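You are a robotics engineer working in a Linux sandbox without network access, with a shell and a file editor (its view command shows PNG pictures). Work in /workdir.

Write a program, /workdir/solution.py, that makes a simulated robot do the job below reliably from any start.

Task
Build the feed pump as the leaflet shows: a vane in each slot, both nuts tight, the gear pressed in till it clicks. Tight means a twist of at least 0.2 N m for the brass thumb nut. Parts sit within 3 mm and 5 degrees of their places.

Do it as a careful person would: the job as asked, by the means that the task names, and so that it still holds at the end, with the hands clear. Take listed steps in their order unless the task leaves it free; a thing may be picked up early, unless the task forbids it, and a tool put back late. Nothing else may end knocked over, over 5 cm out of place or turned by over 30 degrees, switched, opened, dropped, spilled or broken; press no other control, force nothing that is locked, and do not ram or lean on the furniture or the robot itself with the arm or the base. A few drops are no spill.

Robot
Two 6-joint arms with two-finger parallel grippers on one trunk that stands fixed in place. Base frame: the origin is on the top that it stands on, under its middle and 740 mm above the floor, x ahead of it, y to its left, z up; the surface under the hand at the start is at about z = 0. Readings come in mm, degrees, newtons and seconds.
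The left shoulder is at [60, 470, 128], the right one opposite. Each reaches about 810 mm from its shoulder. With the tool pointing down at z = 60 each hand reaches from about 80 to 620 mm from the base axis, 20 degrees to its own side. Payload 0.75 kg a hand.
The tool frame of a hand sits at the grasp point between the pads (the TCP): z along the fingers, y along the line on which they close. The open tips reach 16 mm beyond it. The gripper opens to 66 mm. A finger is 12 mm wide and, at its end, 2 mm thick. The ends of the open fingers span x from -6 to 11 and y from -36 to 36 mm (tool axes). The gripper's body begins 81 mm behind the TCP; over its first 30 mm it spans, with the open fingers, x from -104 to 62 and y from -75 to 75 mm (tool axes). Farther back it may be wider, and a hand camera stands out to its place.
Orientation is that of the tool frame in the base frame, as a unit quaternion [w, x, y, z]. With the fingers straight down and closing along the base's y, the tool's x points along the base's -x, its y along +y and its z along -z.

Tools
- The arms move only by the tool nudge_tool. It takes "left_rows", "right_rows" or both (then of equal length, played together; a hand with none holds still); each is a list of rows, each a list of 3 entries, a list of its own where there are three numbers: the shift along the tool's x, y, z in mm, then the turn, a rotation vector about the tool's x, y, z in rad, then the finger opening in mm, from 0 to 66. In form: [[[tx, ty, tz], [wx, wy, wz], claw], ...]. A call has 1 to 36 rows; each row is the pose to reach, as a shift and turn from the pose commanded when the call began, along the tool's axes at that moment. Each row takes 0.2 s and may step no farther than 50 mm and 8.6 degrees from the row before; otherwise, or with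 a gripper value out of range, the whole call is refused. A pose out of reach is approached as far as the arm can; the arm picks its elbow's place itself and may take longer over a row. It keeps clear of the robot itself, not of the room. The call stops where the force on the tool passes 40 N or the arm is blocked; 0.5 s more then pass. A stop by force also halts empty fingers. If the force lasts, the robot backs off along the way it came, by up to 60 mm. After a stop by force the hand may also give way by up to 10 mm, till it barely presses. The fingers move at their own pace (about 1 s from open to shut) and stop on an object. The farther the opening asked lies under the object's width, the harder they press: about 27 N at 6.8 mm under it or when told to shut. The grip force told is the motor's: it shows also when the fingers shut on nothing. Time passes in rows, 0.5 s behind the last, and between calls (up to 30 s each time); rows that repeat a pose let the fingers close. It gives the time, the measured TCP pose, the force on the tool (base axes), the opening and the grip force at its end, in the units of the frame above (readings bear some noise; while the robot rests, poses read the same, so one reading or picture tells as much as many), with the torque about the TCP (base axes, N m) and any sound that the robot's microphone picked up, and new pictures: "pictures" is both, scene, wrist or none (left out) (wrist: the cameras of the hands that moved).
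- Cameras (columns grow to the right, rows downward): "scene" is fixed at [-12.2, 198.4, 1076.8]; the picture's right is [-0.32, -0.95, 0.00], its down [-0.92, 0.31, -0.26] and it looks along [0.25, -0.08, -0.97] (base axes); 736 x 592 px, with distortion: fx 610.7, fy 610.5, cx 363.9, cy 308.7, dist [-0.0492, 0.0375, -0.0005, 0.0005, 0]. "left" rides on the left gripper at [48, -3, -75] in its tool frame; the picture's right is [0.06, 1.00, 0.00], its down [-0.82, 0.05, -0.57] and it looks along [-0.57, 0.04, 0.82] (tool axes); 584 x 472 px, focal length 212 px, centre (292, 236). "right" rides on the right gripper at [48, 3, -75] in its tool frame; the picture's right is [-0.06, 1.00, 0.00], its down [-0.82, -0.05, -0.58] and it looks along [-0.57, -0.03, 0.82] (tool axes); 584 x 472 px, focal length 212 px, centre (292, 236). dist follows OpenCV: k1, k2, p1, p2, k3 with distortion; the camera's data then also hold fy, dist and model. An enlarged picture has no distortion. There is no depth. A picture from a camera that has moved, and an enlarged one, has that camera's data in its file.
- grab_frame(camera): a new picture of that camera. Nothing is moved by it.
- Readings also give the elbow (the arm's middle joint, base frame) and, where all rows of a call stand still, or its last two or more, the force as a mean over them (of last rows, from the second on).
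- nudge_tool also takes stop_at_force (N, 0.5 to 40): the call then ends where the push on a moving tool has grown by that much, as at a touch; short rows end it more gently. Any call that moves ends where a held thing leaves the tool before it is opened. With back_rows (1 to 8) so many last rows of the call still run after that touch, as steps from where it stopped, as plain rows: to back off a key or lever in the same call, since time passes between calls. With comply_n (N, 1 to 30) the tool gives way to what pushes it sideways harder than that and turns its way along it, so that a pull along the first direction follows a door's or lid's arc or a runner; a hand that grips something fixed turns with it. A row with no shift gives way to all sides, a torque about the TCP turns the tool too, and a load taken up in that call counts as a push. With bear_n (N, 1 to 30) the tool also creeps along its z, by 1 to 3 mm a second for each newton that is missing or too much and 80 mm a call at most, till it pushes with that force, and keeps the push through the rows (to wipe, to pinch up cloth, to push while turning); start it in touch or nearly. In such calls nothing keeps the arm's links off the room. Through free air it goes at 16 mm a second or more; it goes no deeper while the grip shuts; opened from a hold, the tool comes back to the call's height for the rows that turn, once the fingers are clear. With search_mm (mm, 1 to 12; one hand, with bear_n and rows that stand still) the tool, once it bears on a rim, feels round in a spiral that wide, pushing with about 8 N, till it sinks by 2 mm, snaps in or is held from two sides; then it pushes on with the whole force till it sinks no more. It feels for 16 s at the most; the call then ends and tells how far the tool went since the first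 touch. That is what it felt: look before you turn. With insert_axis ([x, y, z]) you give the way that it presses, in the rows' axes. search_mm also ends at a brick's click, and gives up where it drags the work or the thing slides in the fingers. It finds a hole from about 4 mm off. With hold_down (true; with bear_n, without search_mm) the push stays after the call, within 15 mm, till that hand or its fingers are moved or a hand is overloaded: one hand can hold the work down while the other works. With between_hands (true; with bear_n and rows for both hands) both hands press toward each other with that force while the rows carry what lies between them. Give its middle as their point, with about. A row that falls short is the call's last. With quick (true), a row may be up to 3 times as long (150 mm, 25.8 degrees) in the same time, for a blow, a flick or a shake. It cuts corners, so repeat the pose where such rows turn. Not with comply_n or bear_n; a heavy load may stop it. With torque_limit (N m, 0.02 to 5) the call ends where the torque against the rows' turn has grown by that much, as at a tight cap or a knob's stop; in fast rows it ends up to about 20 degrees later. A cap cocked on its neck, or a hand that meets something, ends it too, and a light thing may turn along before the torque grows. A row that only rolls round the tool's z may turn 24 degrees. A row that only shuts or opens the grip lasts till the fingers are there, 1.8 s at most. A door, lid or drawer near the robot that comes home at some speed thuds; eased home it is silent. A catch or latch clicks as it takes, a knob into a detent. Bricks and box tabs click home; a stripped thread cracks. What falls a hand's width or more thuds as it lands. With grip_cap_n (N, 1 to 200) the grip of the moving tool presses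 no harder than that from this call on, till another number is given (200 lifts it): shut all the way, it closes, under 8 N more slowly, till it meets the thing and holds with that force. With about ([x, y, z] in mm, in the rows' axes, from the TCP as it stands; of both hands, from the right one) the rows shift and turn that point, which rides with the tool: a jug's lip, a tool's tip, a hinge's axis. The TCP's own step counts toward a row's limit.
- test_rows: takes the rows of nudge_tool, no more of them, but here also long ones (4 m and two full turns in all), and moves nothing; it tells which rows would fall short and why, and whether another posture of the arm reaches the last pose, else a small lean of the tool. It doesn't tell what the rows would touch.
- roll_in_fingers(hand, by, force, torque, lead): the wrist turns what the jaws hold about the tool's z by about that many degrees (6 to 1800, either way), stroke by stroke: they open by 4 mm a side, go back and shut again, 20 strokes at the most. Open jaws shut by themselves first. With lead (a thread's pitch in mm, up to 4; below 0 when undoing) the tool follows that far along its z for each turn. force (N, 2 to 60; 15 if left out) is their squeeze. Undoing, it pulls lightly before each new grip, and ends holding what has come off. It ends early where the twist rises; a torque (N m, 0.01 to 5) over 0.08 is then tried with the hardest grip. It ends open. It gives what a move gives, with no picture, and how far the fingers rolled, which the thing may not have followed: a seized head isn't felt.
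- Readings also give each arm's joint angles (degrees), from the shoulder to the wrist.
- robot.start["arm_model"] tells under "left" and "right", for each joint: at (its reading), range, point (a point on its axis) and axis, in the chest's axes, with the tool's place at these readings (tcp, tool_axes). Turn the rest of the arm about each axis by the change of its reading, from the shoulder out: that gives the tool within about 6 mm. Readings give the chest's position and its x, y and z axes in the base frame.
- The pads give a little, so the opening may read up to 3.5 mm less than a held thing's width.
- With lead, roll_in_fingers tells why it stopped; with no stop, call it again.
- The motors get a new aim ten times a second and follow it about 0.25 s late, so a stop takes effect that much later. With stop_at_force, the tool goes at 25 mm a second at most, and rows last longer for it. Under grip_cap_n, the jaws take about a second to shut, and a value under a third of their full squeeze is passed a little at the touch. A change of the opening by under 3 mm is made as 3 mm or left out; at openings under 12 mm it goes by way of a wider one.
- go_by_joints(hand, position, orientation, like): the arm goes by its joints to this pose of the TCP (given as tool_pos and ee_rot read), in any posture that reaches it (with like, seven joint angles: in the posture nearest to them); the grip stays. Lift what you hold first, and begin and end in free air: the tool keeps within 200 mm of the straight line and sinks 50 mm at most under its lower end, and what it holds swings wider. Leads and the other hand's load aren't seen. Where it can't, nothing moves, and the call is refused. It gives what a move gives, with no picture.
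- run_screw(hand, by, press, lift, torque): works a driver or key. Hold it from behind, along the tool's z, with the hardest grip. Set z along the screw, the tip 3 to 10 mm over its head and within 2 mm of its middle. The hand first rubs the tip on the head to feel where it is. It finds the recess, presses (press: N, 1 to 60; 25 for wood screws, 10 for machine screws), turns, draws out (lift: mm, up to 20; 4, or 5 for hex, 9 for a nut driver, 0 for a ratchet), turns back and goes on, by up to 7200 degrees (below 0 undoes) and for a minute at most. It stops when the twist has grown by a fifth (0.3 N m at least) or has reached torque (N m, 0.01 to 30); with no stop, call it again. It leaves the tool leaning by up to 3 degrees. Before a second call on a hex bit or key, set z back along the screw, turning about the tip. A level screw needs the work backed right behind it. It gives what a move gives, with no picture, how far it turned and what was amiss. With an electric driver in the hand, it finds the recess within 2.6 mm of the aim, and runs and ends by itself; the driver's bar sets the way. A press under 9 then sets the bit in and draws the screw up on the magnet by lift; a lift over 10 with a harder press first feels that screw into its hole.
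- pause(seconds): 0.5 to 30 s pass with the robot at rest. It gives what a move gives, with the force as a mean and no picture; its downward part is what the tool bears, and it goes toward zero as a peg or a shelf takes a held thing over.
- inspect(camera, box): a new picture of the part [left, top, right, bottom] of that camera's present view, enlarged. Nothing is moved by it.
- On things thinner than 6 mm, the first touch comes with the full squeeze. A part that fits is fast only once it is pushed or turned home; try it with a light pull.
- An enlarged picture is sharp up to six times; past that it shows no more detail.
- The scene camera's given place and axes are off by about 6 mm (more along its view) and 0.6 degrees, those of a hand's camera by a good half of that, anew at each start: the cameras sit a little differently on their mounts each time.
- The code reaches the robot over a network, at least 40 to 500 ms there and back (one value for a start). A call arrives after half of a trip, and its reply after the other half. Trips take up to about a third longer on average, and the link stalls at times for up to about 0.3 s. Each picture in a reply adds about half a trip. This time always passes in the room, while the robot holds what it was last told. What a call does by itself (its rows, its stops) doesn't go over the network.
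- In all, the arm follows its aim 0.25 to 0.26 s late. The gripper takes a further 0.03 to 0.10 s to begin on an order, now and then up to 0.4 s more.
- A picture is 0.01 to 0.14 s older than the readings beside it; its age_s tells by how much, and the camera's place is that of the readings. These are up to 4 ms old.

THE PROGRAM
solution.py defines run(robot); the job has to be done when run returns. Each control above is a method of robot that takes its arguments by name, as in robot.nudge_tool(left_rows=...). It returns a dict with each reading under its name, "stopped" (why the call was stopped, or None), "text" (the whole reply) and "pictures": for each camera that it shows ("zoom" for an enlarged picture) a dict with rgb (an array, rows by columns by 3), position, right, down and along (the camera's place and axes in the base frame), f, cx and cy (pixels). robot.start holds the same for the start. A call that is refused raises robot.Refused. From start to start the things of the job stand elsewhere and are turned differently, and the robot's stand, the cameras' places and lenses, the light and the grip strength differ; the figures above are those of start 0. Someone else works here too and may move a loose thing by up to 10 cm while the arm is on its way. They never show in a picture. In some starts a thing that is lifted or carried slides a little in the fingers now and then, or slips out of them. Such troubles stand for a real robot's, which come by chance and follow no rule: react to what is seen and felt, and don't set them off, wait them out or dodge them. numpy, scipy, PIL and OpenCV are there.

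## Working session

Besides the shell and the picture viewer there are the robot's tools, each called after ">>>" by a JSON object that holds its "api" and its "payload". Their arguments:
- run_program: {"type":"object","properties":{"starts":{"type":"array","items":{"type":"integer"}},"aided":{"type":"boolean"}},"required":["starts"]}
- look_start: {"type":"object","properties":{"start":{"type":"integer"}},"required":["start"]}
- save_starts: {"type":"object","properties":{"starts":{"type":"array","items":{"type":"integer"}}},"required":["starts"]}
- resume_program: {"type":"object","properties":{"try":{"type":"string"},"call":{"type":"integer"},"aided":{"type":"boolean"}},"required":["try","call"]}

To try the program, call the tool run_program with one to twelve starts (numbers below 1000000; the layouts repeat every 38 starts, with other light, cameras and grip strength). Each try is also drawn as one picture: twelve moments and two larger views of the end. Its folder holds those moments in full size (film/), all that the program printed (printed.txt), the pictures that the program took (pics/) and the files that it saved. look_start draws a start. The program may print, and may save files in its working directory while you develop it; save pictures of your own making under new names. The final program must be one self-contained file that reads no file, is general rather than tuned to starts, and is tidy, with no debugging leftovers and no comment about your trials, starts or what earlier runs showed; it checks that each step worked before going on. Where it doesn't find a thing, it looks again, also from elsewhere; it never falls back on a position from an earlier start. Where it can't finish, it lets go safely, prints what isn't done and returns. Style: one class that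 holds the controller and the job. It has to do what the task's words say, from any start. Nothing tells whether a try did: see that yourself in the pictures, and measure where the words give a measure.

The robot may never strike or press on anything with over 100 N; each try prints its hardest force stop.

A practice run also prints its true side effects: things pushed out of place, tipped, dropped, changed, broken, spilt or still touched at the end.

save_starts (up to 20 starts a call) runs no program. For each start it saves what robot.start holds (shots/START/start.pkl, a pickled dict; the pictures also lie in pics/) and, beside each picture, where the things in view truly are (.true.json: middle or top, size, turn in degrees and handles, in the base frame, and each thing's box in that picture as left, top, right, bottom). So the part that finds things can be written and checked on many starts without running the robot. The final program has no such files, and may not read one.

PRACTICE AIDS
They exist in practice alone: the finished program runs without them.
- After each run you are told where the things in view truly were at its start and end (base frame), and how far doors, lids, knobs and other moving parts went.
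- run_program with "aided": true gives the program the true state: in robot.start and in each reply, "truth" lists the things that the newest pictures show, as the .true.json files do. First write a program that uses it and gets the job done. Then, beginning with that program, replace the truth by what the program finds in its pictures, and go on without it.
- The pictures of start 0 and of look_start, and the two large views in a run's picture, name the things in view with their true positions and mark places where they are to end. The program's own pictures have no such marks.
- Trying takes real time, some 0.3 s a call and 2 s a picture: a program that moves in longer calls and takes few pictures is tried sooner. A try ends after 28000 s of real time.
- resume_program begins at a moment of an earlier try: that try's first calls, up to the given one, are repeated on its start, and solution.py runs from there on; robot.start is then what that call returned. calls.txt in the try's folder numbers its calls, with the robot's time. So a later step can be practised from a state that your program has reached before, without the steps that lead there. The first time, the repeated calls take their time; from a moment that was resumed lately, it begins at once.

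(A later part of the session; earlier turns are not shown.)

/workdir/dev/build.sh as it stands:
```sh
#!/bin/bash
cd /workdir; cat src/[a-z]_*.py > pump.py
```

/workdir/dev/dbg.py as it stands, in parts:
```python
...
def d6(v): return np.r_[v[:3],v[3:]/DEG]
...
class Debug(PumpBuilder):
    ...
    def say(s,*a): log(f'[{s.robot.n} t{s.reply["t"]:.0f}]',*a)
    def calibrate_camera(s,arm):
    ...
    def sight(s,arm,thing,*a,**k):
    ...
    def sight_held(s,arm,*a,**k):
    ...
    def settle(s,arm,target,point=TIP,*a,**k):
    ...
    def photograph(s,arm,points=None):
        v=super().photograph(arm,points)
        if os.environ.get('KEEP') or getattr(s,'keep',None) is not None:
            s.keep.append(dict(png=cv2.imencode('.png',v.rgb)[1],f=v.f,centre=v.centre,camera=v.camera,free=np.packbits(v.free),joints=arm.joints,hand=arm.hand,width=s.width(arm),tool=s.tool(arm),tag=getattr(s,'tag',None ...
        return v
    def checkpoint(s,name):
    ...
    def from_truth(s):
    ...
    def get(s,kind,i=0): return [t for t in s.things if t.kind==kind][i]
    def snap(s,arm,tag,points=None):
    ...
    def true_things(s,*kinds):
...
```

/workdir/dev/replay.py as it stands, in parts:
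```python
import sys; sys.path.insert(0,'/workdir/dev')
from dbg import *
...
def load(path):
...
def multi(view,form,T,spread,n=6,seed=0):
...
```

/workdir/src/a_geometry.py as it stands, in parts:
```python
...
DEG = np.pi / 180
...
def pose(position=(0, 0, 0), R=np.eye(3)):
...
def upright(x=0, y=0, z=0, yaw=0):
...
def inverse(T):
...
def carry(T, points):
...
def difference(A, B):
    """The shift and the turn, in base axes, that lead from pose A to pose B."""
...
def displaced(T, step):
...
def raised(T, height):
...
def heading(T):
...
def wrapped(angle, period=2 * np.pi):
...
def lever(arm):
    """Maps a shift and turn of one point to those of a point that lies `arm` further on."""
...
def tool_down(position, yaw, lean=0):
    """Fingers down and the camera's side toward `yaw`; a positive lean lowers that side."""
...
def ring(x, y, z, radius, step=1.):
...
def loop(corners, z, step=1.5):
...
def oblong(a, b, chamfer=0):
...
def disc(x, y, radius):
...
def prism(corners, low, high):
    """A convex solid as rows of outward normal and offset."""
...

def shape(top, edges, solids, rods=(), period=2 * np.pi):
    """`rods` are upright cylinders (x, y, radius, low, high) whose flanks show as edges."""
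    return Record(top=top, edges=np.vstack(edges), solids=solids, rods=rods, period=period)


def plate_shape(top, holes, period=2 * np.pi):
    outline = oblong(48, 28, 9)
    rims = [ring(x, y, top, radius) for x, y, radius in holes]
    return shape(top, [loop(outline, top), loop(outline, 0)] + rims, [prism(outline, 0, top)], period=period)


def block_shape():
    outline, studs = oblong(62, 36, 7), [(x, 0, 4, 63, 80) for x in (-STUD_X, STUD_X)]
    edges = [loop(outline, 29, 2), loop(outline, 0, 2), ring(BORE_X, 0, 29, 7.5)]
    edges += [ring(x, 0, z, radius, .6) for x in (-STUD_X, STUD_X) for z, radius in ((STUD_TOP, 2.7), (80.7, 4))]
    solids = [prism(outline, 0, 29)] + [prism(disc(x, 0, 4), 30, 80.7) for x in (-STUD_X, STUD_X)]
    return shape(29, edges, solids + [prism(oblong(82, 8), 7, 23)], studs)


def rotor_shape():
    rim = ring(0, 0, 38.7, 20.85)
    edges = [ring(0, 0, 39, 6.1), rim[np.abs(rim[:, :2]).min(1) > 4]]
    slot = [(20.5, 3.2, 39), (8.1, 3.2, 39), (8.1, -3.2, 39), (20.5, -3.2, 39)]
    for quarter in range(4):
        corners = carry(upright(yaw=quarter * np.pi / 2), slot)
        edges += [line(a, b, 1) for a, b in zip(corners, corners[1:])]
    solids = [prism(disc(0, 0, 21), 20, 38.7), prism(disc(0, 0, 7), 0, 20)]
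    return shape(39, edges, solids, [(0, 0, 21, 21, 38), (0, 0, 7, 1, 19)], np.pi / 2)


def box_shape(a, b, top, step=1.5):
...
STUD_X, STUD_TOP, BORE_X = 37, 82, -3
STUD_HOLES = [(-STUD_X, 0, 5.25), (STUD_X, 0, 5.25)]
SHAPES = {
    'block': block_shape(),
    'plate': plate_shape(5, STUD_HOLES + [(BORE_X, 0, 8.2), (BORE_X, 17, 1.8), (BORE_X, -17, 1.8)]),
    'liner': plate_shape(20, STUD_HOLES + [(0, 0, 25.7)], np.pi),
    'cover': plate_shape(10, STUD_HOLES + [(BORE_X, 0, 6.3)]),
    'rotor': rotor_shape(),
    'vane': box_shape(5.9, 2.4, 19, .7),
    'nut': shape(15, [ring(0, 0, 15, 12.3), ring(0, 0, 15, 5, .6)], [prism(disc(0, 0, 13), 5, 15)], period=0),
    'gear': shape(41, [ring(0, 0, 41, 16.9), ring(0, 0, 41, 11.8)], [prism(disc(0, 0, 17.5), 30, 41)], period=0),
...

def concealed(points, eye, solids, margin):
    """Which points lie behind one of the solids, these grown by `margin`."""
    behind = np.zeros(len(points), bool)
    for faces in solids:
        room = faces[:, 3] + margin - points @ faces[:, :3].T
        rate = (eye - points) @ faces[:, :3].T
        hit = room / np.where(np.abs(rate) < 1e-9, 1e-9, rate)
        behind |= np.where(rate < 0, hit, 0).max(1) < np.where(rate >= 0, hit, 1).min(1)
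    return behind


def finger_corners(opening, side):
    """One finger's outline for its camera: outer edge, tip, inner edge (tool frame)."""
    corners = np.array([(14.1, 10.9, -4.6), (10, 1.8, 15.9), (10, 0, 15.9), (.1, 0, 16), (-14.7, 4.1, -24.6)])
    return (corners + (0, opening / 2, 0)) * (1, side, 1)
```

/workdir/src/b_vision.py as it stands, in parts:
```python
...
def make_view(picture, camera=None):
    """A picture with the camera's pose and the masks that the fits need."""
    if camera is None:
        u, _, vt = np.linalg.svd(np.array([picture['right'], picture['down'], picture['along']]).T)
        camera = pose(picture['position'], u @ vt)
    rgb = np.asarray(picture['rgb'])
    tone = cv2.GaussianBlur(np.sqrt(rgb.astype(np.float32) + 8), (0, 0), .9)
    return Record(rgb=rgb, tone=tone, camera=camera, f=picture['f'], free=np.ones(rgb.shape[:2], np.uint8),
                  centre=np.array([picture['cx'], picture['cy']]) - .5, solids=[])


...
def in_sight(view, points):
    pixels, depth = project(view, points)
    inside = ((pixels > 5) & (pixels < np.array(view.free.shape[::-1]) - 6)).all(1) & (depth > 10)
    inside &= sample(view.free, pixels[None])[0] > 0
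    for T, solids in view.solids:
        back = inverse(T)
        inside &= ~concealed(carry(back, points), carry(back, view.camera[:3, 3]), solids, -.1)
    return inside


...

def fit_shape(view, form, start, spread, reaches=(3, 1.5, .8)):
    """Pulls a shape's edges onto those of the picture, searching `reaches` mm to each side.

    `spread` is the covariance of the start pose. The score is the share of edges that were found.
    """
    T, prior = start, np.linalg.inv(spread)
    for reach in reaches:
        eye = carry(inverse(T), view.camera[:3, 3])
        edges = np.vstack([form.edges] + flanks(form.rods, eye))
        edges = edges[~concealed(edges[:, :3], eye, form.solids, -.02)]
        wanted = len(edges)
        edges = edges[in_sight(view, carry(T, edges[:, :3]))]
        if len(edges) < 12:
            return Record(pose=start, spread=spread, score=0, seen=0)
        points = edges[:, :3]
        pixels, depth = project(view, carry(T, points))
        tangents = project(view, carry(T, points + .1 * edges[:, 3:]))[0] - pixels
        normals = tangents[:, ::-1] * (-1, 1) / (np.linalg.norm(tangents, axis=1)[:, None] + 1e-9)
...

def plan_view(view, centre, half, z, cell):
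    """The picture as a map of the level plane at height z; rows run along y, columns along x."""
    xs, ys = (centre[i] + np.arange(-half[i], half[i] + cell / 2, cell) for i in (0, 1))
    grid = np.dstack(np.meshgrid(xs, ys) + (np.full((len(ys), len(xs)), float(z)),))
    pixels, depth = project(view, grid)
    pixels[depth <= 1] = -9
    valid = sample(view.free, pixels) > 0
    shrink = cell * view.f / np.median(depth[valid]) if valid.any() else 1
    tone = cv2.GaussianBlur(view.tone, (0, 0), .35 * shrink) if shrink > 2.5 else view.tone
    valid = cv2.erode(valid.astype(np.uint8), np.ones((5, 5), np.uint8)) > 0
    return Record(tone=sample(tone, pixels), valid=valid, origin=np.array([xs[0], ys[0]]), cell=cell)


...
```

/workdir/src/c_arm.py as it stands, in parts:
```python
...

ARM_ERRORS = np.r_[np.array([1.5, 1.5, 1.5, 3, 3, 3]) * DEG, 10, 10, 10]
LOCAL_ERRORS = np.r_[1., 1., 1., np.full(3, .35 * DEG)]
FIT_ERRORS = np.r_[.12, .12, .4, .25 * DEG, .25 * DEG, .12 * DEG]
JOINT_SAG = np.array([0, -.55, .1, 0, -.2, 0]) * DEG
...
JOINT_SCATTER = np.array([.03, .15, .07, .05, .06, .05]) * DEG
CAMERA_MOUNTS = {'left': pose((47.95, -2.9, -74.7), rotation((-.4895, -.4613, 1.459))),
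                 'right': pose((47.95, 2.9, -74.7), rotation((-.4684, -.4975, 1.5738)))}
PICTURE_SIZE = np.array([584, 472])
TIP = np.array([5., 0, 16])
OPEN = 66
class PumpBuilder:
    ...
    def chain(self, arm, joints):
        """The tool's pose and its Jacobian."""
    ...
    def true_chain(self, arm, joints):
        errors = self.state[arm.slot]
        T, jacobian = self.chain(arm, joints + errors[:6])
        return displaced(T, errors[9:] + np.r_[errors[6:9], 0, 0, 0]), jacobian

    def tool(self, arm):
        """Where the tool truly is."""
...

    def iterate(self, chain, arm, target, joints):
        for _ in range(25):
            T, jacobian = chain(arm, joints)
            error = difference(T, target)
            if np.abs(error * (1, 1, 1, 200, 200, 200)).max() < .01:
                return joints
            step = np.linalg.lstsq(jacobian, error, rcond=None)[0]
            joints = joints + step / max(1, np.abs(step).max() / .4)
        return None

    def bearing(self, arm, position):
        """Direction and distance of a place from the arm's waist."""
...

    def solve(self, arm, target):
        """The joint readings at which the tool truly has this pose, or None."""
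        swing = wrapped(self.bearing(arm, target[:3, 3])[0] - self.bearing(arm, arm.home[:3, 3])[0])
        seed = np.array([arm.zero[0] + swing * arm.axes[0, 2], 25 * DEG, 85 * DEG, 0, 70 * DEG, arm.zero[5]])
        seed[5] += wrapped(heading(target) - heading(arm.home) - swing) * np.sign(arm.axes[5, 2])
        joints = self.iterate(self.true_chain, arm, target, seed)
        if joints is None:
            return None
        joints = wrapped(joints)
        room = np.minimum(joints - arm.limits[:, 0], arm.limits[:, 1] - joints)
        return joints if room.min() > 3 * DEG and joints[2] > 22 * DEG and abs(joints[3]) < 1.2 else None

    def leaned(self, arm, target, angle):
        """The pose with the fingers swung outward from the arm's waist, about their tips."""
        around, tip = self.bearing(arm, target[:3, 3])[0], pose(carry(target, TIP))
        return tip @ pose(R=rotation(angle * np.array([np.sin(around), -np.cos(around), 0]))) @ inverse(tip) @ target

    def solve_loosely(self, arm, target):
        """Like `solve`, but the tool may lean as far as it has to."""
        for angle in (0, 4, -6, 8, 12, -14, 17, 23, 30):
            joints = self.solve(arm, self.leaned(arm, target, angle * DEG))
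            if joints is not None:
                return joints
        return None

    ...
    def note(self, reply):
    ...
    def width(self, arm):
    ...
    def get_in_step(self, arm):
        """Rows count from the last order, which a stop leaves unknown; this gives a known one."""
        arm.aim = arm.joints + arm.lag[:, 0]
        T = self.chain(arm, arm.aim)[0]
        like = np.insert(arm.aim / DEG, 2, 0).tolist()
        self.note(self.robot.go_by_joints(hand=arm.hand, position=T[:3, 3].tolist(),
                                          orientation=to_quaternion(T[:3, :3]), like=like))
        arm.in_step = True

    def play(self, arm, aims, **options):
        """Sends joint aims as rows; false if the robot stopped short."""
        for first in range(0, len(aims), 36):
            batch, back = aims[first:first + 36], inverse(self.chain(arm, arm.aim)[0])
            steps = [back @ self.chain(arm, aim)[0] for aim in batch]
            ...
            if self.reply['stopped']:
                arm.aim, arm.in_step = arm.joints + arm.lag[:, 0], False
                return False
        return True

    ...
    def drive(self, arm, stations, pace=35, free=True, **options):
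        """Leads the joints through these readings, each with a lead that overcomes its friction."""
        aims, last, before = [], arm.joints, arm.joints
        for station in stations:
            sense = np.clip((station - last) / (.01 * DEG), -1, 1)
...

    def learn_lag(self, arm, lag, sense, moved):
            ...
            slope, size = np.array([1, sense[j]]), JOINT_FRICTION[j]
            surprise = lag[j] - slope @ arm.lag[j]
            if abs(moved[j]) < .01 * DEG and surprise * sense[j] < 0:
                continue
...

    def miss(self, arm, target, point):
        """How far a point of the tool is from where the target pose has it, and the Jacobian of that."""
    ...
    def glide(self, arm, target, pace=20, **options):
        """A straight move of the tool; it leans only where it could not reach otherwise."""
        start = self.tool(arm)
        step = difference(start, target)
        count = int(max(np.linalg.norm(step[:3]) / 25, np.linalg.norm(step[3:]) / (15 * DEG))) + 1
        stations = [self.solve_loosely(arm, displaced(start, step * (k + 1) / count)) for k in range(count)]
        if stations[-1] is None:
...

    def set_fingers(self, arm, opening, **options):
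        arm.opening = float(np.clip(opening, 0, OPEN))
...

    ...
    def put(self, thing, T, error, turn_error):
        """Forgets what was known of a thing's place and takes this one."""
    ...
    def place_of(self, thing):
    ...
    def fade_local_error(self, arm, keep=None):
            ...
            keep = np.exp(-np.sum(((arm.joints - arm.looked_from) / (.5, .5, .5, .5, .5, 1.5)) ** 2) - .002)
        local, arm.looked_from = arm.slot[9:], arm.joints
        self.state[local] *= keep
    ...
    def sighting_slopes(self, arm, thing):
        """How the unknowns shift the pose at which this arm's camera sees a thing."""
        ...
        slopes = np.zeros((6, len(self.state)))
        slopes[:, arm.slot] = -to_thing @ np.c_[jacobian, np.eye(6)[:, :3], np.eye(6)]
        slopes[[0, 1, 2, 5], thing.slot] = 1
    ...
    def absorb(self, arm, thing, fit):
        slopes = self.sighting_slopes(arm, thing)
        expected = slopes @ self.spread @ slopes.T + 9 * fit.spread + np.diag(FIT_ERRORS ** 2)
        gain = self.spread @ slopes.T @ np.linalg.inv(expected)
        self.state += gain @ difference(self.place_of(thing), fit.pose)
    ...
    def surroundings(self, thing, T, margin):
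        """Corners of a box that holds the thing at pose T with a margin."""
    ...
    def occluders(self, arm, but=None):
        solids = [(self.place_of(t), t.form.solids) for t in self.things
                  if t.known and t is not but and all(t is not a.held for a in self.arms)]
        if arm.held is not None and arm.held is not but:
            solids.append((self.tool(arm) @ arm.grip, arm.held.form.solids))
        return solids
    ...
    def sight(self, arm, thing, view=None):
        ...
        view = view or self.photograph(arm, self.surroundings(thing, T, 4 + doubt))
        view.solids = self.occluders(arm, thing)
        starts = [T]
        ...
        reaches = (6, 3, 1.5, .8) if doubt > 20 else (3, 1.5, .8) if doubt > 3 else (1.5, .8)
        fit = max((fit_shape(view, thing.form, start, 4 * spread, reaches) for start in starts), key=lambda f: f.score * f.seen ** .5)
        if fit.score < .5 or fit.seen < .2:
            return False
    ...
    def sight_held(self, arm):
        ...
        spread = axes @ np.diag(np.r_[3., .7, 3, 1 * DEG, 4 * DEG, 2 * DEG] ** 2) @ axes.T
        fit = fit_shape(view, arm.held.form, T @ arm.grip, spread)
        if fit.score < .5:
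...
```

```bash
cd /workdir; python - <<'E'
p='src/a_geometry.py'; s=open(p).read()
old=s[s.index('def plate_shape'):s.index('def block_shape')]
new='''def bore(x, top, radius, chamfer=.8, step=1.):
    return np.vstack([ring(x, 0, top, radius + chamfer, step), ring(x, 0, top - chamfer, radius, step)])


def plate_shape(top, holes, period=2 * np.pi):
    outline = oblong(48, 28, 9)
    edges = [loop(outline, top), loop(outline, 0), bore(-STUD_X, top, 4.45), bore(STUD_X, top, 4.45)]
    return shape(top, edges + holes, [prism(outline, 0, top - .8)], period=period)


'''
s=s.replace(old,new)
s=s.replace("STUD_HOLES = [(-STUD_X, 0, 5.25), (STUD_X, 0, 5.25)]\n","")
s=s.replace("plate_shape(5, STUD_HOLES + [(BORE_X, 0, 8.2), (BORE_X, 17, 1.8), (BORE_X, -17, 1.8)])","plate_shape(5, [bore(BORE_X, 5, 7.4), ring(BORE_X, 17, 5, 1.8), ring(BORE_X, -17, 5, 1.8)])")
s=s.replace("plate_shape(20, STUD_HOLES + [(0, 0, 25.7)], np.pi)","plate_shape(20, [bore(0, 20, 24.8, step=2)], np.pi)")
s=s.replace("plate_shape(10, STUD_HOLES + [(BORE_X, 0, 6.3)])","plate_shape(10, [bore(BORE_X, 10, 5.6)])")
s=s.replace("ring(0, 0, 38.7, 20.85)","ring(0, 0, 39, 20.7)").replace("[ring(0, 0, 39, 6.1), rim","[bore(0, 39, 5.3, .9), rim")
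s=s.replace("[(20.5, 3.2, 39), (8.1, 3.2, 39), (8.1, -3.2, 39), (20.5, -3.2, 39)]","[(20.5, 3.27, 39), (8.05, 3.27, 39), (8.05, -3.27, 39), (20.5, -3.27, 39)]").replace("20, 38.7), prism","20, 38), prism")
s=s.replace("[ring(0, 0, 15, 12.3), ring(0, 0, 15, 5, .6)], [prism(disc(0, 0, 13), 5, 15)]","[ring(0, 0, 15, 12.1), bore(0, 15, 3.95, 1, .7)], [prism(disc(0, 0, 13), 5, 14)]")
s=s.replace("((STUD_TOP, 2.7), (80.7, 4))","((STUD_TOP, 2.8), (80.8, 4))").replace("30, 80.7)","30, 80.8)")
s=s.replace("[(14.1, 10.9, -4.6), (10, 1.8, 15.9), (10, 0, 15.9), (.1, 0, 16), (-14.7, 4.1, -24.6)]","[(12.5, 10.9, -4.6), (8.4, 1.8, 15.9), (8.4, 0, 15.9), (-1.5, 0, 16), (-16.3, 4.1, -24.6)]")
open(p,'w').write(s)
p='src/c_arm.py'; s=open(p).read()
s=s.replace("TIP = np.array([5., 0, 16])","TIP = np.array([3.4, 0, 16])").replace("(47.95, -2.9, -74.7)","(47, -2.9, -74.7)").replace("(47.95, 2.9, -74.7)","(47, 2.9, -74.7)")
open(p,'w').write(s)
E
dev/build.sh; cat > dev/bundle.py <<'E'
from replay import *
D=[]
for s in (1,29,21):
    b,vs=load(f'/workdir/runs/013_start{s}/data.pkl'); L=b.arms[0]
    for v in vs:
        if v.k['tag']=='mount': continue
        v.t=b.things[v.k['tag']]; L.joints=v.k['joints']; v.camera=b.tool(L)@L.mount; v.solids=b.occluders(L,v.t)
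    L.mount=pose((-1.6,0,0))@L.mount; D.append((b,[v for v in vs if v.k['tag']!='mount']))
def fits(tone=None,forms={},n=4):
    for b,vs in D:
        for v in vs:
            if tone: v.tone=tone(v.rgb)
            v.fit=multi(v,forms.get(v.t.kind,SHAPES[v.t.kind]),b.place_of(v.t),np.diag(np.r_[3,3,3,np.full(3,2*DEG)]**2),n)[0]; FITS.clear()
def bundle(extra='',show=True):
    out={}
    for b,vs in D:
        L=b.arms[0]; A=[];E=[];W=[];Lv=[]
        for v in vs:
            L.joints=v.k['joints']; T,Jm=b.true_chain(L,L.joints); P=b.place_of(v.t)
            e=difference(P,T@L.mount@inverse(v.camera)@v.fit.pose); S=b.sighting_slopes(L,v.t); S[:,L.slot[9:]]=0
            lv=lever(P[:3,3]-T[:3,3]); X=[S]; sg=[np.r_[ARM_ERRORS,np.ones(21),np.tile([10,10,.01,.1],12)]]
            if 'b' in extra: X+=[lever(P[:3,3]-L.points[0])[:,3:5]]; sg+=[[1*DEG]*2]
            if 't' in extra: X+=[lv@np.kron(np.eye(2),T[:3,:3])]; sg+=[[.5,.5,.5,.3*DEG,.3*DEG,.3*DEG]]
            if 'g' in extra: X+=[lv@Jm*(L.joints-np.mean([u.k['joints'] for u in vs],0))]; sg+=[[.02]*6]
            A.append(np.hstack(X)); E.append(e); Lv.append(lever([0,0,{'block':82}.get(v.t.kind,v.t.form.top)]))
            W.append(np.linalg.inv(4*v.fit.spread+np.diag(FIT_ERRORS**2)+lv@np.diag(np.r_[.3,.3,.3,np.full(3,.1*DEG)]**2)@lv.T))
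        sg=np.concatenate(sg); N=sum(a.T@w@a for a,w in zip(A,W))+np.diag(1/sg**2); x=np.linalg.solve(N,sum(a.T@w@e for a,w,e in zip(A,W,E)))
        if show and extra: print(x[78:])
        for v,a,e,l in zip(vs,A,E,Lv): out.setdefault(v.t.kind,[]).append(np.r_[d6(l@(e-a@x)),v.fit.score])
    for k,r in out.items():
        r=np.array(r)
        if show: print(f'  {k:6s} meanz {r[:,2].mean():5.2f} rms',np.sqrt((r[:,:6]**2).mean(0)),'score',r[:,6].mean().round(2),r[:,6].min().round(2))
    print('all',np.sqrt((np.vstack(list(out.values()))[:,:6]**2).mean(0)))
if __name__=='__main__':
    fits(); bundle()
    for e in('b','t','g'): print(e); bundle(e,False)
    bundle('btg')
    def tone(k):
        def f(rgb):
            t=cv2.GaussianBlur(np.sqrt(rgb.astype(np.float32)+8),(0,0),.9); m=t.mean(2,keepdims=True); return (m+k*(t-m))/np.sqrt(k)
        return f
    for k in(3,8): print('chroma',k); fits(tone(k)); bundle()
E
cd dev; time python bundle.py
```

```text
  block  meanz -0.21 rms [0.33 0.26 1.18 0.67 0.56 0.21] score 0.65 0.53
  plate  meanz  0.47 rms [0.27 0.21 0.95 0.14 0.42 0.05] score 0.75 0.67
  liner  meanz -0.18 rms [0.3  0.22 0.34 0.37 0.62 0.09] score 0.68 0.6
  rotor  meanz -0.55 rms [0.14 0.28 0.95 0.59 0.85 0.13] score 0.78 0.71
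  vane   meanz -1.20 rms [0.72 0.55 1.95 0.66 0.43 0.94] score 0.81 0.66
  cover  meanz  0.09 rms [0.29 0.3  0.4  0.53 0.68 0.27] score 0.72 0.49
  gear   meanz -0.02 rms [0.23 0.22 0.44 0.45 0.49 0.2 ] score 0.76 0.68
  nut    meanz -0.18 rms [0.33 0.3  0.92 0.49 0.45 0.07] score 0.76 0.26
all [0.36 0.31 1.02 0.51 0.59 0.36]
b
all [0.34 0.3  1.05 0.53 0.57 0.36]
t
all [0.31 0.3  1.   0.53 0.55 0.36]
g
all [0.31 0.31 0.96 0.52 0.57 0.36]
[ 0.    0.   -0.01 -0.09  0.07 -0.01 -0.   -0.    0.01  0.   -0.    0.   -0.01  0.  ]
[ 0.    0.    0.01  0.06  0.02 -0.   -0.   -0.    0.    0.    0.    0.01 -0.   -0.  ]
[ 0.   -0.    0.02  0.03  0.03 -0.   -0.    0.   -0.    0.    0.    0.01  0.01 -0.  ]
  block  meanz -0.05 rms [0.3  0.3  1.05 0.52 0.44 0.2 ] score 0.65 0.53
  plate  meanz  0.28 rms [0.19 0.25 0.37 0.23 0.32 0.05] score 0.75 0.67
  liner  meanz -0.16 rms [0.21 0.2  0.36 0.42 0.64 0.09] score 0.68 0.6
  rotor  meanz -0.23 rms [0.11 0.25 0.45 0.45 0.77 0.13] score 0.78 0.71
  vane   meanz -1.47 rms [0.56 0.45 2.1  0.78 0.46 0.94] score 0.81 0.66
  cover  meanz -0.14 rms [0.18 0.25 0.41 0.69 0.5  0.27] score 0.72 0.49
  gear   meanz  0.38 rms [0.25 0.28 0.57 0.47 0.45 0.21] score 0.76 0.68
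  nut    meanz  1.11 rms [0.33 0.34 1.48 0.47 0.46 0.05] score 0.76 0.26
all [0.29 0.29 0.99 0.53 0.51 0.36]
chroma 3
  block  meanz  0.07 rms [0.31 0.38 0.86 0.54 0.54 0.2 ] score 0.68 0.56
  plate  meanz  0.47 rms [0.26 0.21 0.96 0.2  0.4  0.05] score 0.75 0.64
  liner  meanz -0.35 rms [0.29 0.27 0.43 0.31 0.52 0.09] score 0.67 0.6
  rotor  meanz -0.56 rms [0.11 0.3  0.94 0.54 0.77 0.14] score 0.78 0.73
  vane   meanz -1.02 rms [0.59 0.5  1.72 1.43 0.76 0.74] score 0.8 0.65
  cover  meanz  0.03 rms [0.37 0.32 0.82 1.41 0.77 0.04] score 0.72 0.42
  gear   meanz  0.02 rms [0.22 0.2  0.42 0.42 0.51 0.19] score 0.75 0.67
  nut    meanz -0.55 rms [0.29 0.35 0.63 0.54 0.45 0.12] score 0.84 0.81
all [0.34 0.33 0.95 0.84 0.62 0.28]
chroma 8
  block  meanz  0.14 rms [0.29 0.25 0.79 0.49 0.48 0.24] score 0.7 0.49
  plate  meanz  0.47 rms [0.28 0.22 1.   0.22 0.38 0.09] score 0.7 0.55
  liner  meanz -0.42 rms [0.31 0.3  0.51 0.45 0.51 0.09] score 0.65 0.58
  rotor  meanz -0.51 rms [0.11 0.29 0.9  0.66 0.72 0.17] score 0.78 0.72
  vane   meanz -1.20 rms [0.62 0.5  2.08 1.48 0.85 0.67] score 0.78 0.58
  cover  meanz  0.08 rms [0.35 0.31 0.81 1.4  0.77 0.04] score 0.73 0.42
  gear   meanz -0.05 rms [0.23 0.19 0.39 0.39 0.67 0.13] score 0.72 0.65
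  nut    meanz -0.56 rms [0.31 0.35 0.68 0.58 0.47 0.14] score 0.82 0.77
all [0.34 0.31 1.03 0.87 0.62 0.26]
real	0m20.383s
user	0m19.536s
sys	0m0.915s
```

```bash
cd /workdir; python - <<'E'
def sub(p,pairs):
    s=open(p).read()
    for a,b in pairs:
        if isinstance(a,tuple): a=s[s.index(a[0]):s.index(a[1])]
        assert a in s,a
        s=s.replace(a,b)
    open(p,'w').write(s)
open('dev/edit.py','w').write('''def sub(p,pairs):
    p='/workdir/'+p; s=open(p).read()
    for a,b in pairs:
        if isinstance(a,tuple):
            i=s.index(a[0]); a=s[i:s.index(a[1],i) if a[1] else None]
        assert a in s,a
        s=s.replace(a,b)
    open(p,'w').write(s)
''')
sub('src/a_geometry.py',[
(('def shape(','def bore('),'''def shape(top, edges, solids, rods=(), holes=(), period=2 * np.pi):
    """`rods` are upright cylinders (x, y, radius, low, high), `holes` run right through at (x, radius)."""
    return Record(top=top, edges=np.vstack(edges), solids=solids, rods=rods, holes=holes, period=period)


'''),
(('def plate_shape','def block_shape'),'''def plate_shape(top, centre_hole, marks=(), period=2 * np.pi):
    outline, holes = oblong(48, 28, 9), [(-STUD_X, 4.45), (STUD_X, 4.45), centre_hole]
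    edges = [loop(outline, top), loop(outline, 0), *marks] + [bore(x, top, r, step=.8 + r / 20) for x, r in holes]
    return shape(top, edges, [prism(outline, 0, top - .8)], holes=holes, period=period)


'''),
("plate_shape(5, [bore(BORE_X, 5, 7.4), ring(BORE_X, 17, 5, 1.8), ring(BORE_X, -17, 5, 1.8)])","plate_shape(5, (BORE_X, 7.4), [ring(BORE_X, y, 5, 1.8) for y in (-17, 17)])"),
("plate_shape(20, [bore(0, 20, 24.8, step=2)], np.pi)","plate_shape(20, (0, 24.8), period=np.pi)"),
("plate_shape(10, [bore(BORE_X, 10, 5.6)])","plate_shape(10, (BORE_X, 5.6))"),
("(0, 0, 7, 1, 19)], np.pi / 2)","(0, 0, 7, 1, 19)], period=np.pi / 2)"),
("box_shape(5.9, 2.4, 19, .7)","box_shape(5.85, 2.35, 18.9, .7)"),
(('def concealed','def finger_corners'),'''def concealed(points, eye, form):
    """Which points the shape hides from `eye`, all in the shape's frame."""
    behind, rays = np.zeros(len(points), bool), eye - points
    for faces in form.solids:
        room, rate = faces[:, 3] - .02 - points @ faces[:, :3].T, rays @ faces[:, :3].T
        hit = room / np.where(np.abs(rate) < 1e-9, 1e-9, rate)
        behind |= np.where(rate < 0, hit, 0).max(1) < np.where(rate >= 0, hit, 1).min(1)
    for x, radius in form.holes:
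        mouths = [points + rays * np.maximum((z - points[:, 2:]) / rays[:, 2:], 0) for z in (0, form.top - .8)]
        behind &= np.max([np.hypot(m[:, 0] - x, m[:, 1]) for m in mouths], axis=0) > radius - .1
    return behind


''')])
sub('src/b_vision.py',[
("    tone = cv2.GaussianBlur(np.sqrt(rgb.astype(np.float32) + 8), (0, 0), .9)\n","    tone = cv2.GaussianBlur(np.sqrt(rgb.astype(np.float32) + 8), (0, 0), .9)\n    tone = 1.5 * tone - .75 * tone.mean(2, keepdims=True)\n"),
("solids=[])","occluders=[])"),
("for T, solids in view.solids:","for T, form in view.occluders:"),
("view.camera[:3, 3]), solids, -.1)","view.camera[:3, 3]), form)"),
("eye, form.solids, -.02)","eye, form)")])
sub('src/c_arm.py',[
("ARM_ERRORS = np.r_[np.array([1.5, 1.5, 1.5, 3, 3, 3]) * DEG, 10, 10, 10]","ARM_ERRORS = np.r_[np.array([1.5, 1.5, 1.5, 3, 3, 3]) * DEG, .005, .015, .015, .03, .03, .003, 10, 10, 10]\nEASY_POSTURE = np.array([50, 25, 85, 0, 70, 0]) * DEG"),
("np.r_[1., 1., 1., np.full(3, .35 * DEG)]","np.r_[.7, .7, .8, np.full(3, .25 * DEG)]"),
("np.r_[.12, .12, .4, .25 * DEG, .25 * DEG, .12 * DEG]","np.r_[.12, .12, .6, .5 * DEG, .5 * DEG, .15 * DEG]"),
("joints + errors[:6])\n        return displaced(T, errors[9:] + np.r_[errors[6:9], 0, 0, 0]), jacobian","joints + errors[:6] + errors[6:12] * (joints - EASY_POSTURE))\n        return displaced(T, errors[15:] + np.r_[errors[12:15], 0, 0, 0]), jacobian"),
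("arm.slot[9:]","arm.slot[15:]"),
("np.c_[jacobian, np.eye(6)[:, :3], np.eye(6)]","np.c_[jacobian, jacobian * (arm.joints - EASY_POSTURE),\n                                                np.eye(6)[:, :3], np.eye(6)]"),
("        expected = slopes @ self.spread @ slopes.T + 9 * fit.spread + np.diag(FIT_ERRORS ** 2)\n","        to_foot = lever([0, 0, -thing.form.edges[:, 2].max()])\n        expected = slopes @ self.spread @ slopes.T + 4 * fit.spread + to_foot * FIT_ERRORS ** 2 @ to_foot.T\n"),
("t.form.solids)","t.form)"),("arm.held.form.solids)","arm.held.form)"),("view.solids =","view.occluders ="),
(("    def solve(self","    def leaned"),'''    def solve(self, arm, target, near=None):
        """The joint readings at which the tool truly has this pose, or None.

        Without readings to stay `near`, a margin is kept to the limits of the joints.
        """
        seed = near
        if near is None:
            swing = wrapped(self.bearing(arm, target[:3, 3])[0] - self.bearing(arm, arm.home[:3, 3])[0])
            roll = arm.zero[5] + (heading(target) - heading(arm.home) - swing) * np.sign(arm.axes[5, 2])
            seed = np.r_[arm.zero[0] + swing * arm.axes[0, 2], EASY_POSTURE[1:5], wrapped(roll)]
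        joints = self.iterate(arm, target, seed)
        if joints is None:
            return None
        margin = 1 * DEG if near is not None else 7 * DEG
        room = np.minimum(joints - arm.limits[:, 0], arm.limits[:, 1] - joints).min()
        return joints if room > margin and joints[2] > 22 * DEG + margin and abs(joints[3]) < 1.3 else None

'''),
("def iterate(self, chain, arm","def iterate(self, arm"),("T, jacobian = chain(arm, joints)","T, jacobian = self.true_chain(arm, joints)"),
("def solve_loosely(self, arm, target):","def solve_loosely(self, arm, target, near=None):"),("angle * DEG))\n","angle * DEG), near)\n"),
(("        stations = [self.solve_loosely(arm, displaced","    def set_fingers"),'''        stations = self.line_of_stations(arm, arm.joints, target)
        return bool(stations) and self.drive(arm, stations, pace, **options)

    def line_of_stations(self, arm, joints, target):
        start, stations = self.true_chain(arm, joints)[0], []
        step = difference(start, target)
        count = int(max(np.linalg.norm(step[:3]) / 30, np.linalg.norm(step[3:]) / (15 * DEG))) + 1
        for k in range(count):
            joints = self.solve_loosely(arm, displaced(start, step * (k + 1) / count), joints)
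            if joints is None:
                return []
            stations.append(joints)
        return stations

    def travel(self, arm, target):
        """Up, across above everything on the table, and down to the target."""
        level = 125 + (0 if arm.held is None else max(0, arm.grip[2, 3] - TIP[2]))
        start, goal = self.tool(arm), self.solve_loosely(arm, target)
        if goal is None:
            return False
        up, down = (self.line_of_stations(arm, joints, raised(T, level - T[2, 3])) if T[2, 3] < level - 3 else []
                    for joints, T in ((arm.joints, start), (goal, target)))
        return self.drive(arm, up + down[::-1] + [goal], 45)

'''),
(("        start = self.tool(arm)\n        step = difference(start, target)","        stations = self.line_of_stations(arm, arm.joints"),""),
("            surprise = lag[j] - slope @ arm.lag[j]\n","            surprise = np.clip(lag[j] - slope @ arm.lag[j], -size, size)\n"),
("        aims, last, before = [], arm.joints, arm.joints\n","        if not arm.in_step:\n            self.get_in_step(arm)\n        aims, last, before = [], arm.joints, arm.joints\n"),
("                arm.aim, arm.in_step = arm.joints + arm.lag[:, 0], False\n","                arm.aim = arm.joints\n"),
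(("        fit = max((fit_shape(view, thing.form, start","        if fit.score < .5 or"),"        fit = best_fit(view, thing.form, starts, 4 * spread, reaches)\n"),
("fit.score < .5 or fit.seen < .2","fit.score < .45 or fit.seen < .12"),
("fit = fit_shape(view, arm.held.form, T @ arm.grip, spread)","fit = best_fit(view, arm.held.form, [T @ arm.grip], spread, (2.5, 1.2, .6))"),
])
sub('src/b_vision.py',[("def plan_view",'''def best_fit(view, form, starts, spread, reaches):
    """The best of several fits: from each start, then from poses scattered round the leader."""
    def merit(fit):
        return fit.score * fit.seen ** .5
    best = max((fit_shape(view, form, start, spread, reaches) for start in starts), key=merit)
    if best.score > .3:
        for step in np.random.default_rng(0).multivariate_normal(np.zeros(6), 25 * best.spread, 4):
            best = max(best, fit_shape(view, form, best.pose, spread, (1, .6), step), key=merit)
    return best


def plan_view'''),
("reaches=(3, 1.5, .8)):","reaches, nudge=np.zeros(6)):"),("T, prior = start, np","T, prior = displaced(start, nudge), np")])
sub('dev/dbg.py',[("if os.environ.get('KEEP') or ","if ")])
E
dev/build.sh
cat > solution.py <<'E'
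import sys; sys.path.insert(0,'/workdir/dev')
from dbg import *
def tip_pose(p,yaw,lean=0): return tool_down(p,yaw,lean)@pose(-TIP)
GR=dict(plate=(56,-2,-3),liner=(56,7,-3),cover=(56,1.8,-3),rotor=(42,29,0),vane=(5,11.5,0),nut=(26,4,2.5),gear=(35,31,0))
def pick(b,L,t,yaws):
    w,zt,back=GR[t.kind]; P=b.place_of(t)
    G=lambda yaw,z=0:tip_pose(carry(b.place_of(t),(0,0,zt+z)),yaw)@pose((back,0,0))
    ok=[y for y in yaws if b.solve(L,G(y)) is not None]
    if not ok: return False
    d=min(ok,key=lambda y:abs(b.solve(L,G(y))[5]))-heading(P); Y=lambda:heading(b.place_of(t))+d
    L.opening=min(66,w+16)
    b.travel(L,G(Y(),70)); b.sight(L,t); b.glide(L,G(Y(),t.form.top-zt+10)); 
    if not b.sight(L,t): return False
    b.glide(L,G(Y())); b.settle(L,G(Y()),within=(.8,1,1*DEG))
    b.set_fingers(L,0); b.say('closed',b.width(L),b.reply['left_grasp_force'],d6(b.miss(L,G(Y()),TIP)[0]))
    L.held=t; L.grip=inverse(b.tool(L))@b.place_of(t); L.grip[1,3]=0
    b.glide(L,raised(b.tool(L),40)); b.sight_held(L); return True
def insert(b,L,anchor,seats,entry,depths,side=0):
    t=L.held; goal=lambda S,z,y=0:b.place_of(anchor)@S@pose((0,y,z))@inverse(L.grip)
    S=min([S for S in seats if b.solve(L,goal(S,entry)) is not None],key=lambda S:abs(b.solve(L,goal(S,entry))[5]))
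    if side: b.travel(L,goal(S,entry+50,side)); b.sight(L,anchor)
    b.travel(L,goal(S,entry+12)); b.sight_held(L); b.sight(L,anchor)
    pt=L.grip[:3,3]; b.glide(L,goal(S,entry+3),8); b.sight(L,anchor); b.settle(L,goal(S,entry+2.5),pt); b.checkpoint(t.kind+str(b.things.index(t)))
    for z in depths:
        b.glide(L,goal(S,z),5,free=False); e=d6(b.miss(L,goal(S,z),pt)[0]); b.say('down',z,e,b.reply['left_ft_force'])
        if e[2]<-4: break
    return S
def leave(b,L,anchor,S,extra=8):
    t=L.held; b.set_fingers(L,b.width(L)+extra); L.held=None; b.put(t,b.place_of(anchor)@S,.5,1*DEG)
    b.glide(L,raised(b.tool(L),40)); b.set_fingers(L,66); b.sight(L,t); b.true_things(t.kind if t.kind!='vane' else 'x'); b.snap(L,t.kind+str(b.things.index(t)),b.surroundings(b.get('liner'),b.place_of(b.get('liner')),5))
def run(robot):
    b=Debug(robot); b.note(robot.start); b.from_truth(); L,R=b.arms
    b.calibrate_camera(L)
    b.drive(R,[b.solve(R,tool_down((300,-330,250),np.pi))])
    blk=b.get('block'); az=b.bearing(L,b.place_of(blk)[:3,3])[0]
    for z,dy in((170,-2),(110,-2),(110,0),(110,2)):
        b.travel(L,tip_pose(carry(b.place_of(blk),(0,0,z)),az+np.pi+dy)); b.sight(L,blk)
    for kind,seat in(('plate',30),('liner',35)):
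        t=b.get(kind); y=heading(b.place_of(t)); pick(b,L,t,[y,y+np.pi]); e=82-seat
        S=insert(b,L,blk,[upright(z=seat,yaw=a) for a in((0,np.pi) if kind=='liner' else(0,))],e,[e-5,e-18,e-33,4 if kind=='plate' else 0],95); leave(b,L,blk,S,10)
    t=b.get('rotor'); y=heading(b.place_of(t)); pick(b,L,t,[y+np.pi/4+k*np.pi/2 for k in range(4)])
    S=insert(b,L,blk,[upright(-3,0,15,k*np.pi/2) for k in range(4)],20,[16,12,11.5]); leave(b,L,blk,S,6); rot=t; b.true_things('rotor'); k=0
    for t in [t for t in b.things if t.kind=='vane']:
        P=b.place_of(t); y=heading(P)
        if np.hypot(*P[:2,3])<130 or not pick(b,L,t,[y,y+np.pi]): continue
        S=insert(b,L,rot,[upright(yaw=k*np.pi/2)@upright(14.8,0,20,a) for a in(0,np.pi)],19,[15,9]); leave(b,L,rot,S,4); k+=1
    b.true_things('vane','rotor')
    t=b.get('cover'); y=heading(b.place_of(t)); pick(b,L,t,[y,y+np.pi])
    S=insert(b,L,blk,[upright(z=55)],27,[22,10,0],95); leave(b,L,blk,S,10); b.checkpoint('covered')
E
```

```text
(no output)
```

>>> {"api": "run_program", "payload": {"starts": [1,32], "aided": true}}

```text
start 1: the program crashed; ended at 175 s after 120 calls; force stops 0; side effects: vp vane1 is still touched; picture: runs/014_start1/film.png
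truly, at the start (base frame, mm): feed pump block middle [300.0, 100.0, 41.0], turned -90.0 degrees; bronze wear plate middle [393.0, 257.0, 15.0], turned -91.0 degrees; pump liner middle [248.0, 299.0, 10.0], turned -87.0 degrees; pump rotor middle [437.0, 132.0, 20.0], turned 56.0 degrees; pump vane middle [434.0, -129.0, 10.0], turned -114.0 degrees; pump vane middle [163.0, -78.0, 10.0], turned -10.0 degrees; pump vane middle [215.0, 9.0, 10.0], turned 50.0 degrees; pump vane middle [48.0, 54.0, 10.0], turned -28.0 degrees; pump cover middle [139.0, 159.0, 5.0], turned 141.0 degrees; brass thumb nut middle [408.0, 3.0, 8.0], turned -41.0 degrees; brass thumb nut middle [233.0, -48.0, 8.0], turned -77.0 degrees; drive gear middle [381.0, 64.0, 21.0], turned -170.0 degrees; shaft rack middle [370.0, -100.0, 13.0], turned -90.0 degrees; vane rack middle [290.0, -100.0, 6.0], turned -90.0 degrees; plate rest middle [393.0, 257.0, 6.0], turned -91.0 degrees; leaflet middle [597.0, 129.0, 133.0], turned -86.0 degrees
truly, at the end (base frame, mm): feed pump block middle [300.0, 100.0, 41.0], turned -90.0 degrees; bronze wear plate middle [351.0, 93.0, 21.0], turned -90.0 degrees; pump liner middle [301.0, 100.0, 42.0], turned -90.0 degrees; pump rotor middle [300.0, 103.0, 32.0], turned 90.0 degrees; pump vane middle [434.0, -129.0, 10.0], turned -114.0 degrees; pump vane middle [300.0, 119.0, 64.0], turned -90.0 degrees; pump vane middle [215.0, 9.0, 10.0], turned 50.0 degrees; pump vane middle [48.0, 54.0, 10.0], turned -28.0 degrees; pump cover middle [139.0, 159.0, 5.0], turned 141.0 degrees; brass thumb nut middle [408.0, 3.0, 8.0], turned -41.0 degrees; brass thumb nut middle [233.0, -48.0, 8.0], turned -77.0 degrees; drive gear middle [381.0, 64.0, 21.0], turned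 -170.0 degrees; plate rest middle [393.0, 257.0, 6.0], turned -91.0 degrees; vane rack middle [290.0, -100.0, 6.0], turned -90.0 degrees; shaft rack middle [370.0, -100.0, 13.0], turned -90.0 degrees; leaflet middle [597.0, 129.0, 133.0], turned -86.0 degrees
Traceback (most recent call last):
  File "solution.py", line 46, in run
    S=insert(b,L,rot,[upright(yaw=k*np.pi/2)@upright(14.8,0,20,a) for a in(0,np.pi)],19,[15,9]); leave(b,L,rot,S,4); k+=1
  File "solution.py", line 23, in insert
    pt=L.grip[:3,3]; b.glide(L,goal(S,entry+3),8); b.sight(L,anchor); b.settle(L,goal(S,entry+2.5),pt); b.checkpoint(t.kind+str(b.things.index(t)))
                                                                                                                                ~~~~~~~~~~~~~~^^^
ValueError: The truth value of an array with more than one element is ambiguous. Use a.any() or a.all()

start 32: the program crashed; ended at 214 s after 142 calls; force stops 0; side effects: none; picture: runs/014_start32/film.png
truly, at the start (base frame, mm): feed pump block middle [91.0, 232.0, 41.0], turned 0.0 degrees; bronze wear plate middle [358.0, 388.0, 15.0], turned -98.0 degrees; pump liner middle [382.0, 220.0, 10.0], turned 89.0 degrees; pump rotor middle [312.0, 75.0, 20.0], turned 167.0 degrees; pump vane middle [204.0, 95.0, 10.0], turned -34.0 degrees; pump vane middle [179.0, -16.0, 10.0], turned -90.0 degrees; pump vane middle [389.0, 18.0, 10.0], turned 105.0 degrees; pump vane middle [332.0, 157.0, 10.0], turned -80.0 degrees; pump cover middle [259.0, 288.0, 5.0], turned -93.0 degrees; brass thumb nut middle [240.0, 162.0, 8.0], turned 34.0 degrees; brass thumb nut middle [417.0, -101.0, 8.0], turned -33.0 degrees; drive gear middle [237.0, -232.0, 21.0], turned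 117.0 degrees; leaflet middle [519.0, -650.0, 133.0], turned -90.0 degrees; scrap tray middle [225.0, -465.0, 13.0], turned -90.0 degrees; plate rest middle [358.0, 388.0, 6.0], turned -98.0 degrees; leaflet middle [569.0, 178.0, 133.0], turned -93.0 degrees
truly, at the end (base frame, mm): feed pump block middle [91.0, 232.0, 41.0], turned 0.0 degrees; bronze wear plate middle [102.0, 289.0, 19.0], turned 0.0 degrees; pump liner middle [90.0, 232.0, 42.0], turned 180.0 degrees; pump rotor middle [88.0, 232.0, 32.0], turned -180.0 degrees; pump vane middle [73.0, 231.0, 42.0], turned 1.0 degrees; pump vane middle [129.0, 90.0, 10.0], turned -91.0 degrees; pump vane middle [389.0, 18.0, 10.0], turned 105.0 degrees; pump vane middle [332.0, 157.0, 10.0], turned -80.0 degrees; pump cover middle [259.0, 288.0, 5.0], turned -93.0 degrees; brass thumb nut middle [240.0, 162.0, 8.0], turned 34.0 degrees; brass thumb nut middle [417.0, -101.0, 8.0], turned -33.0 degrees; drive gear middle [237.0, -232.0, 21.0], turned 117.0 degrees; scrap tray middle [225.0, -465.0, 13.0], turned -90.0 degrees; vane rack middle [240.0, -50.0, 6.0], turned -90.0 degrees; plate rest middle [358.0, 388.0, 6.0], turned -98.0 degrees; sooty nozzle middle [225.0, -650.0, 121.0], turned -90.0 degrees
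Traceback (most recent call last):
  File "solution.py", line 46, in run
    S=insert(b,L,rot,[upright(yaw=k*np.pi/2)@upright(14.8,0,20,a) for a in(0,np.pi)],19,[15,9]); leave(b,L,rot,S,4); k+=1
  File "solution.py", line 23, in insert
    pt=L.grip[:3,3]; b.glide(L,goal(S,entry+3),8); b.sight(L,anchor); b.settle(L,goal(S,entry+2.5),pt); b.checkpoint(t.kind+str(b.things.index(t)))
                                                                                                                                ~~~~~~~~~~~~~~^^^
ValueError: The truth value of an array with more than one element is ambiguous. Use a.any() or a.all()
```

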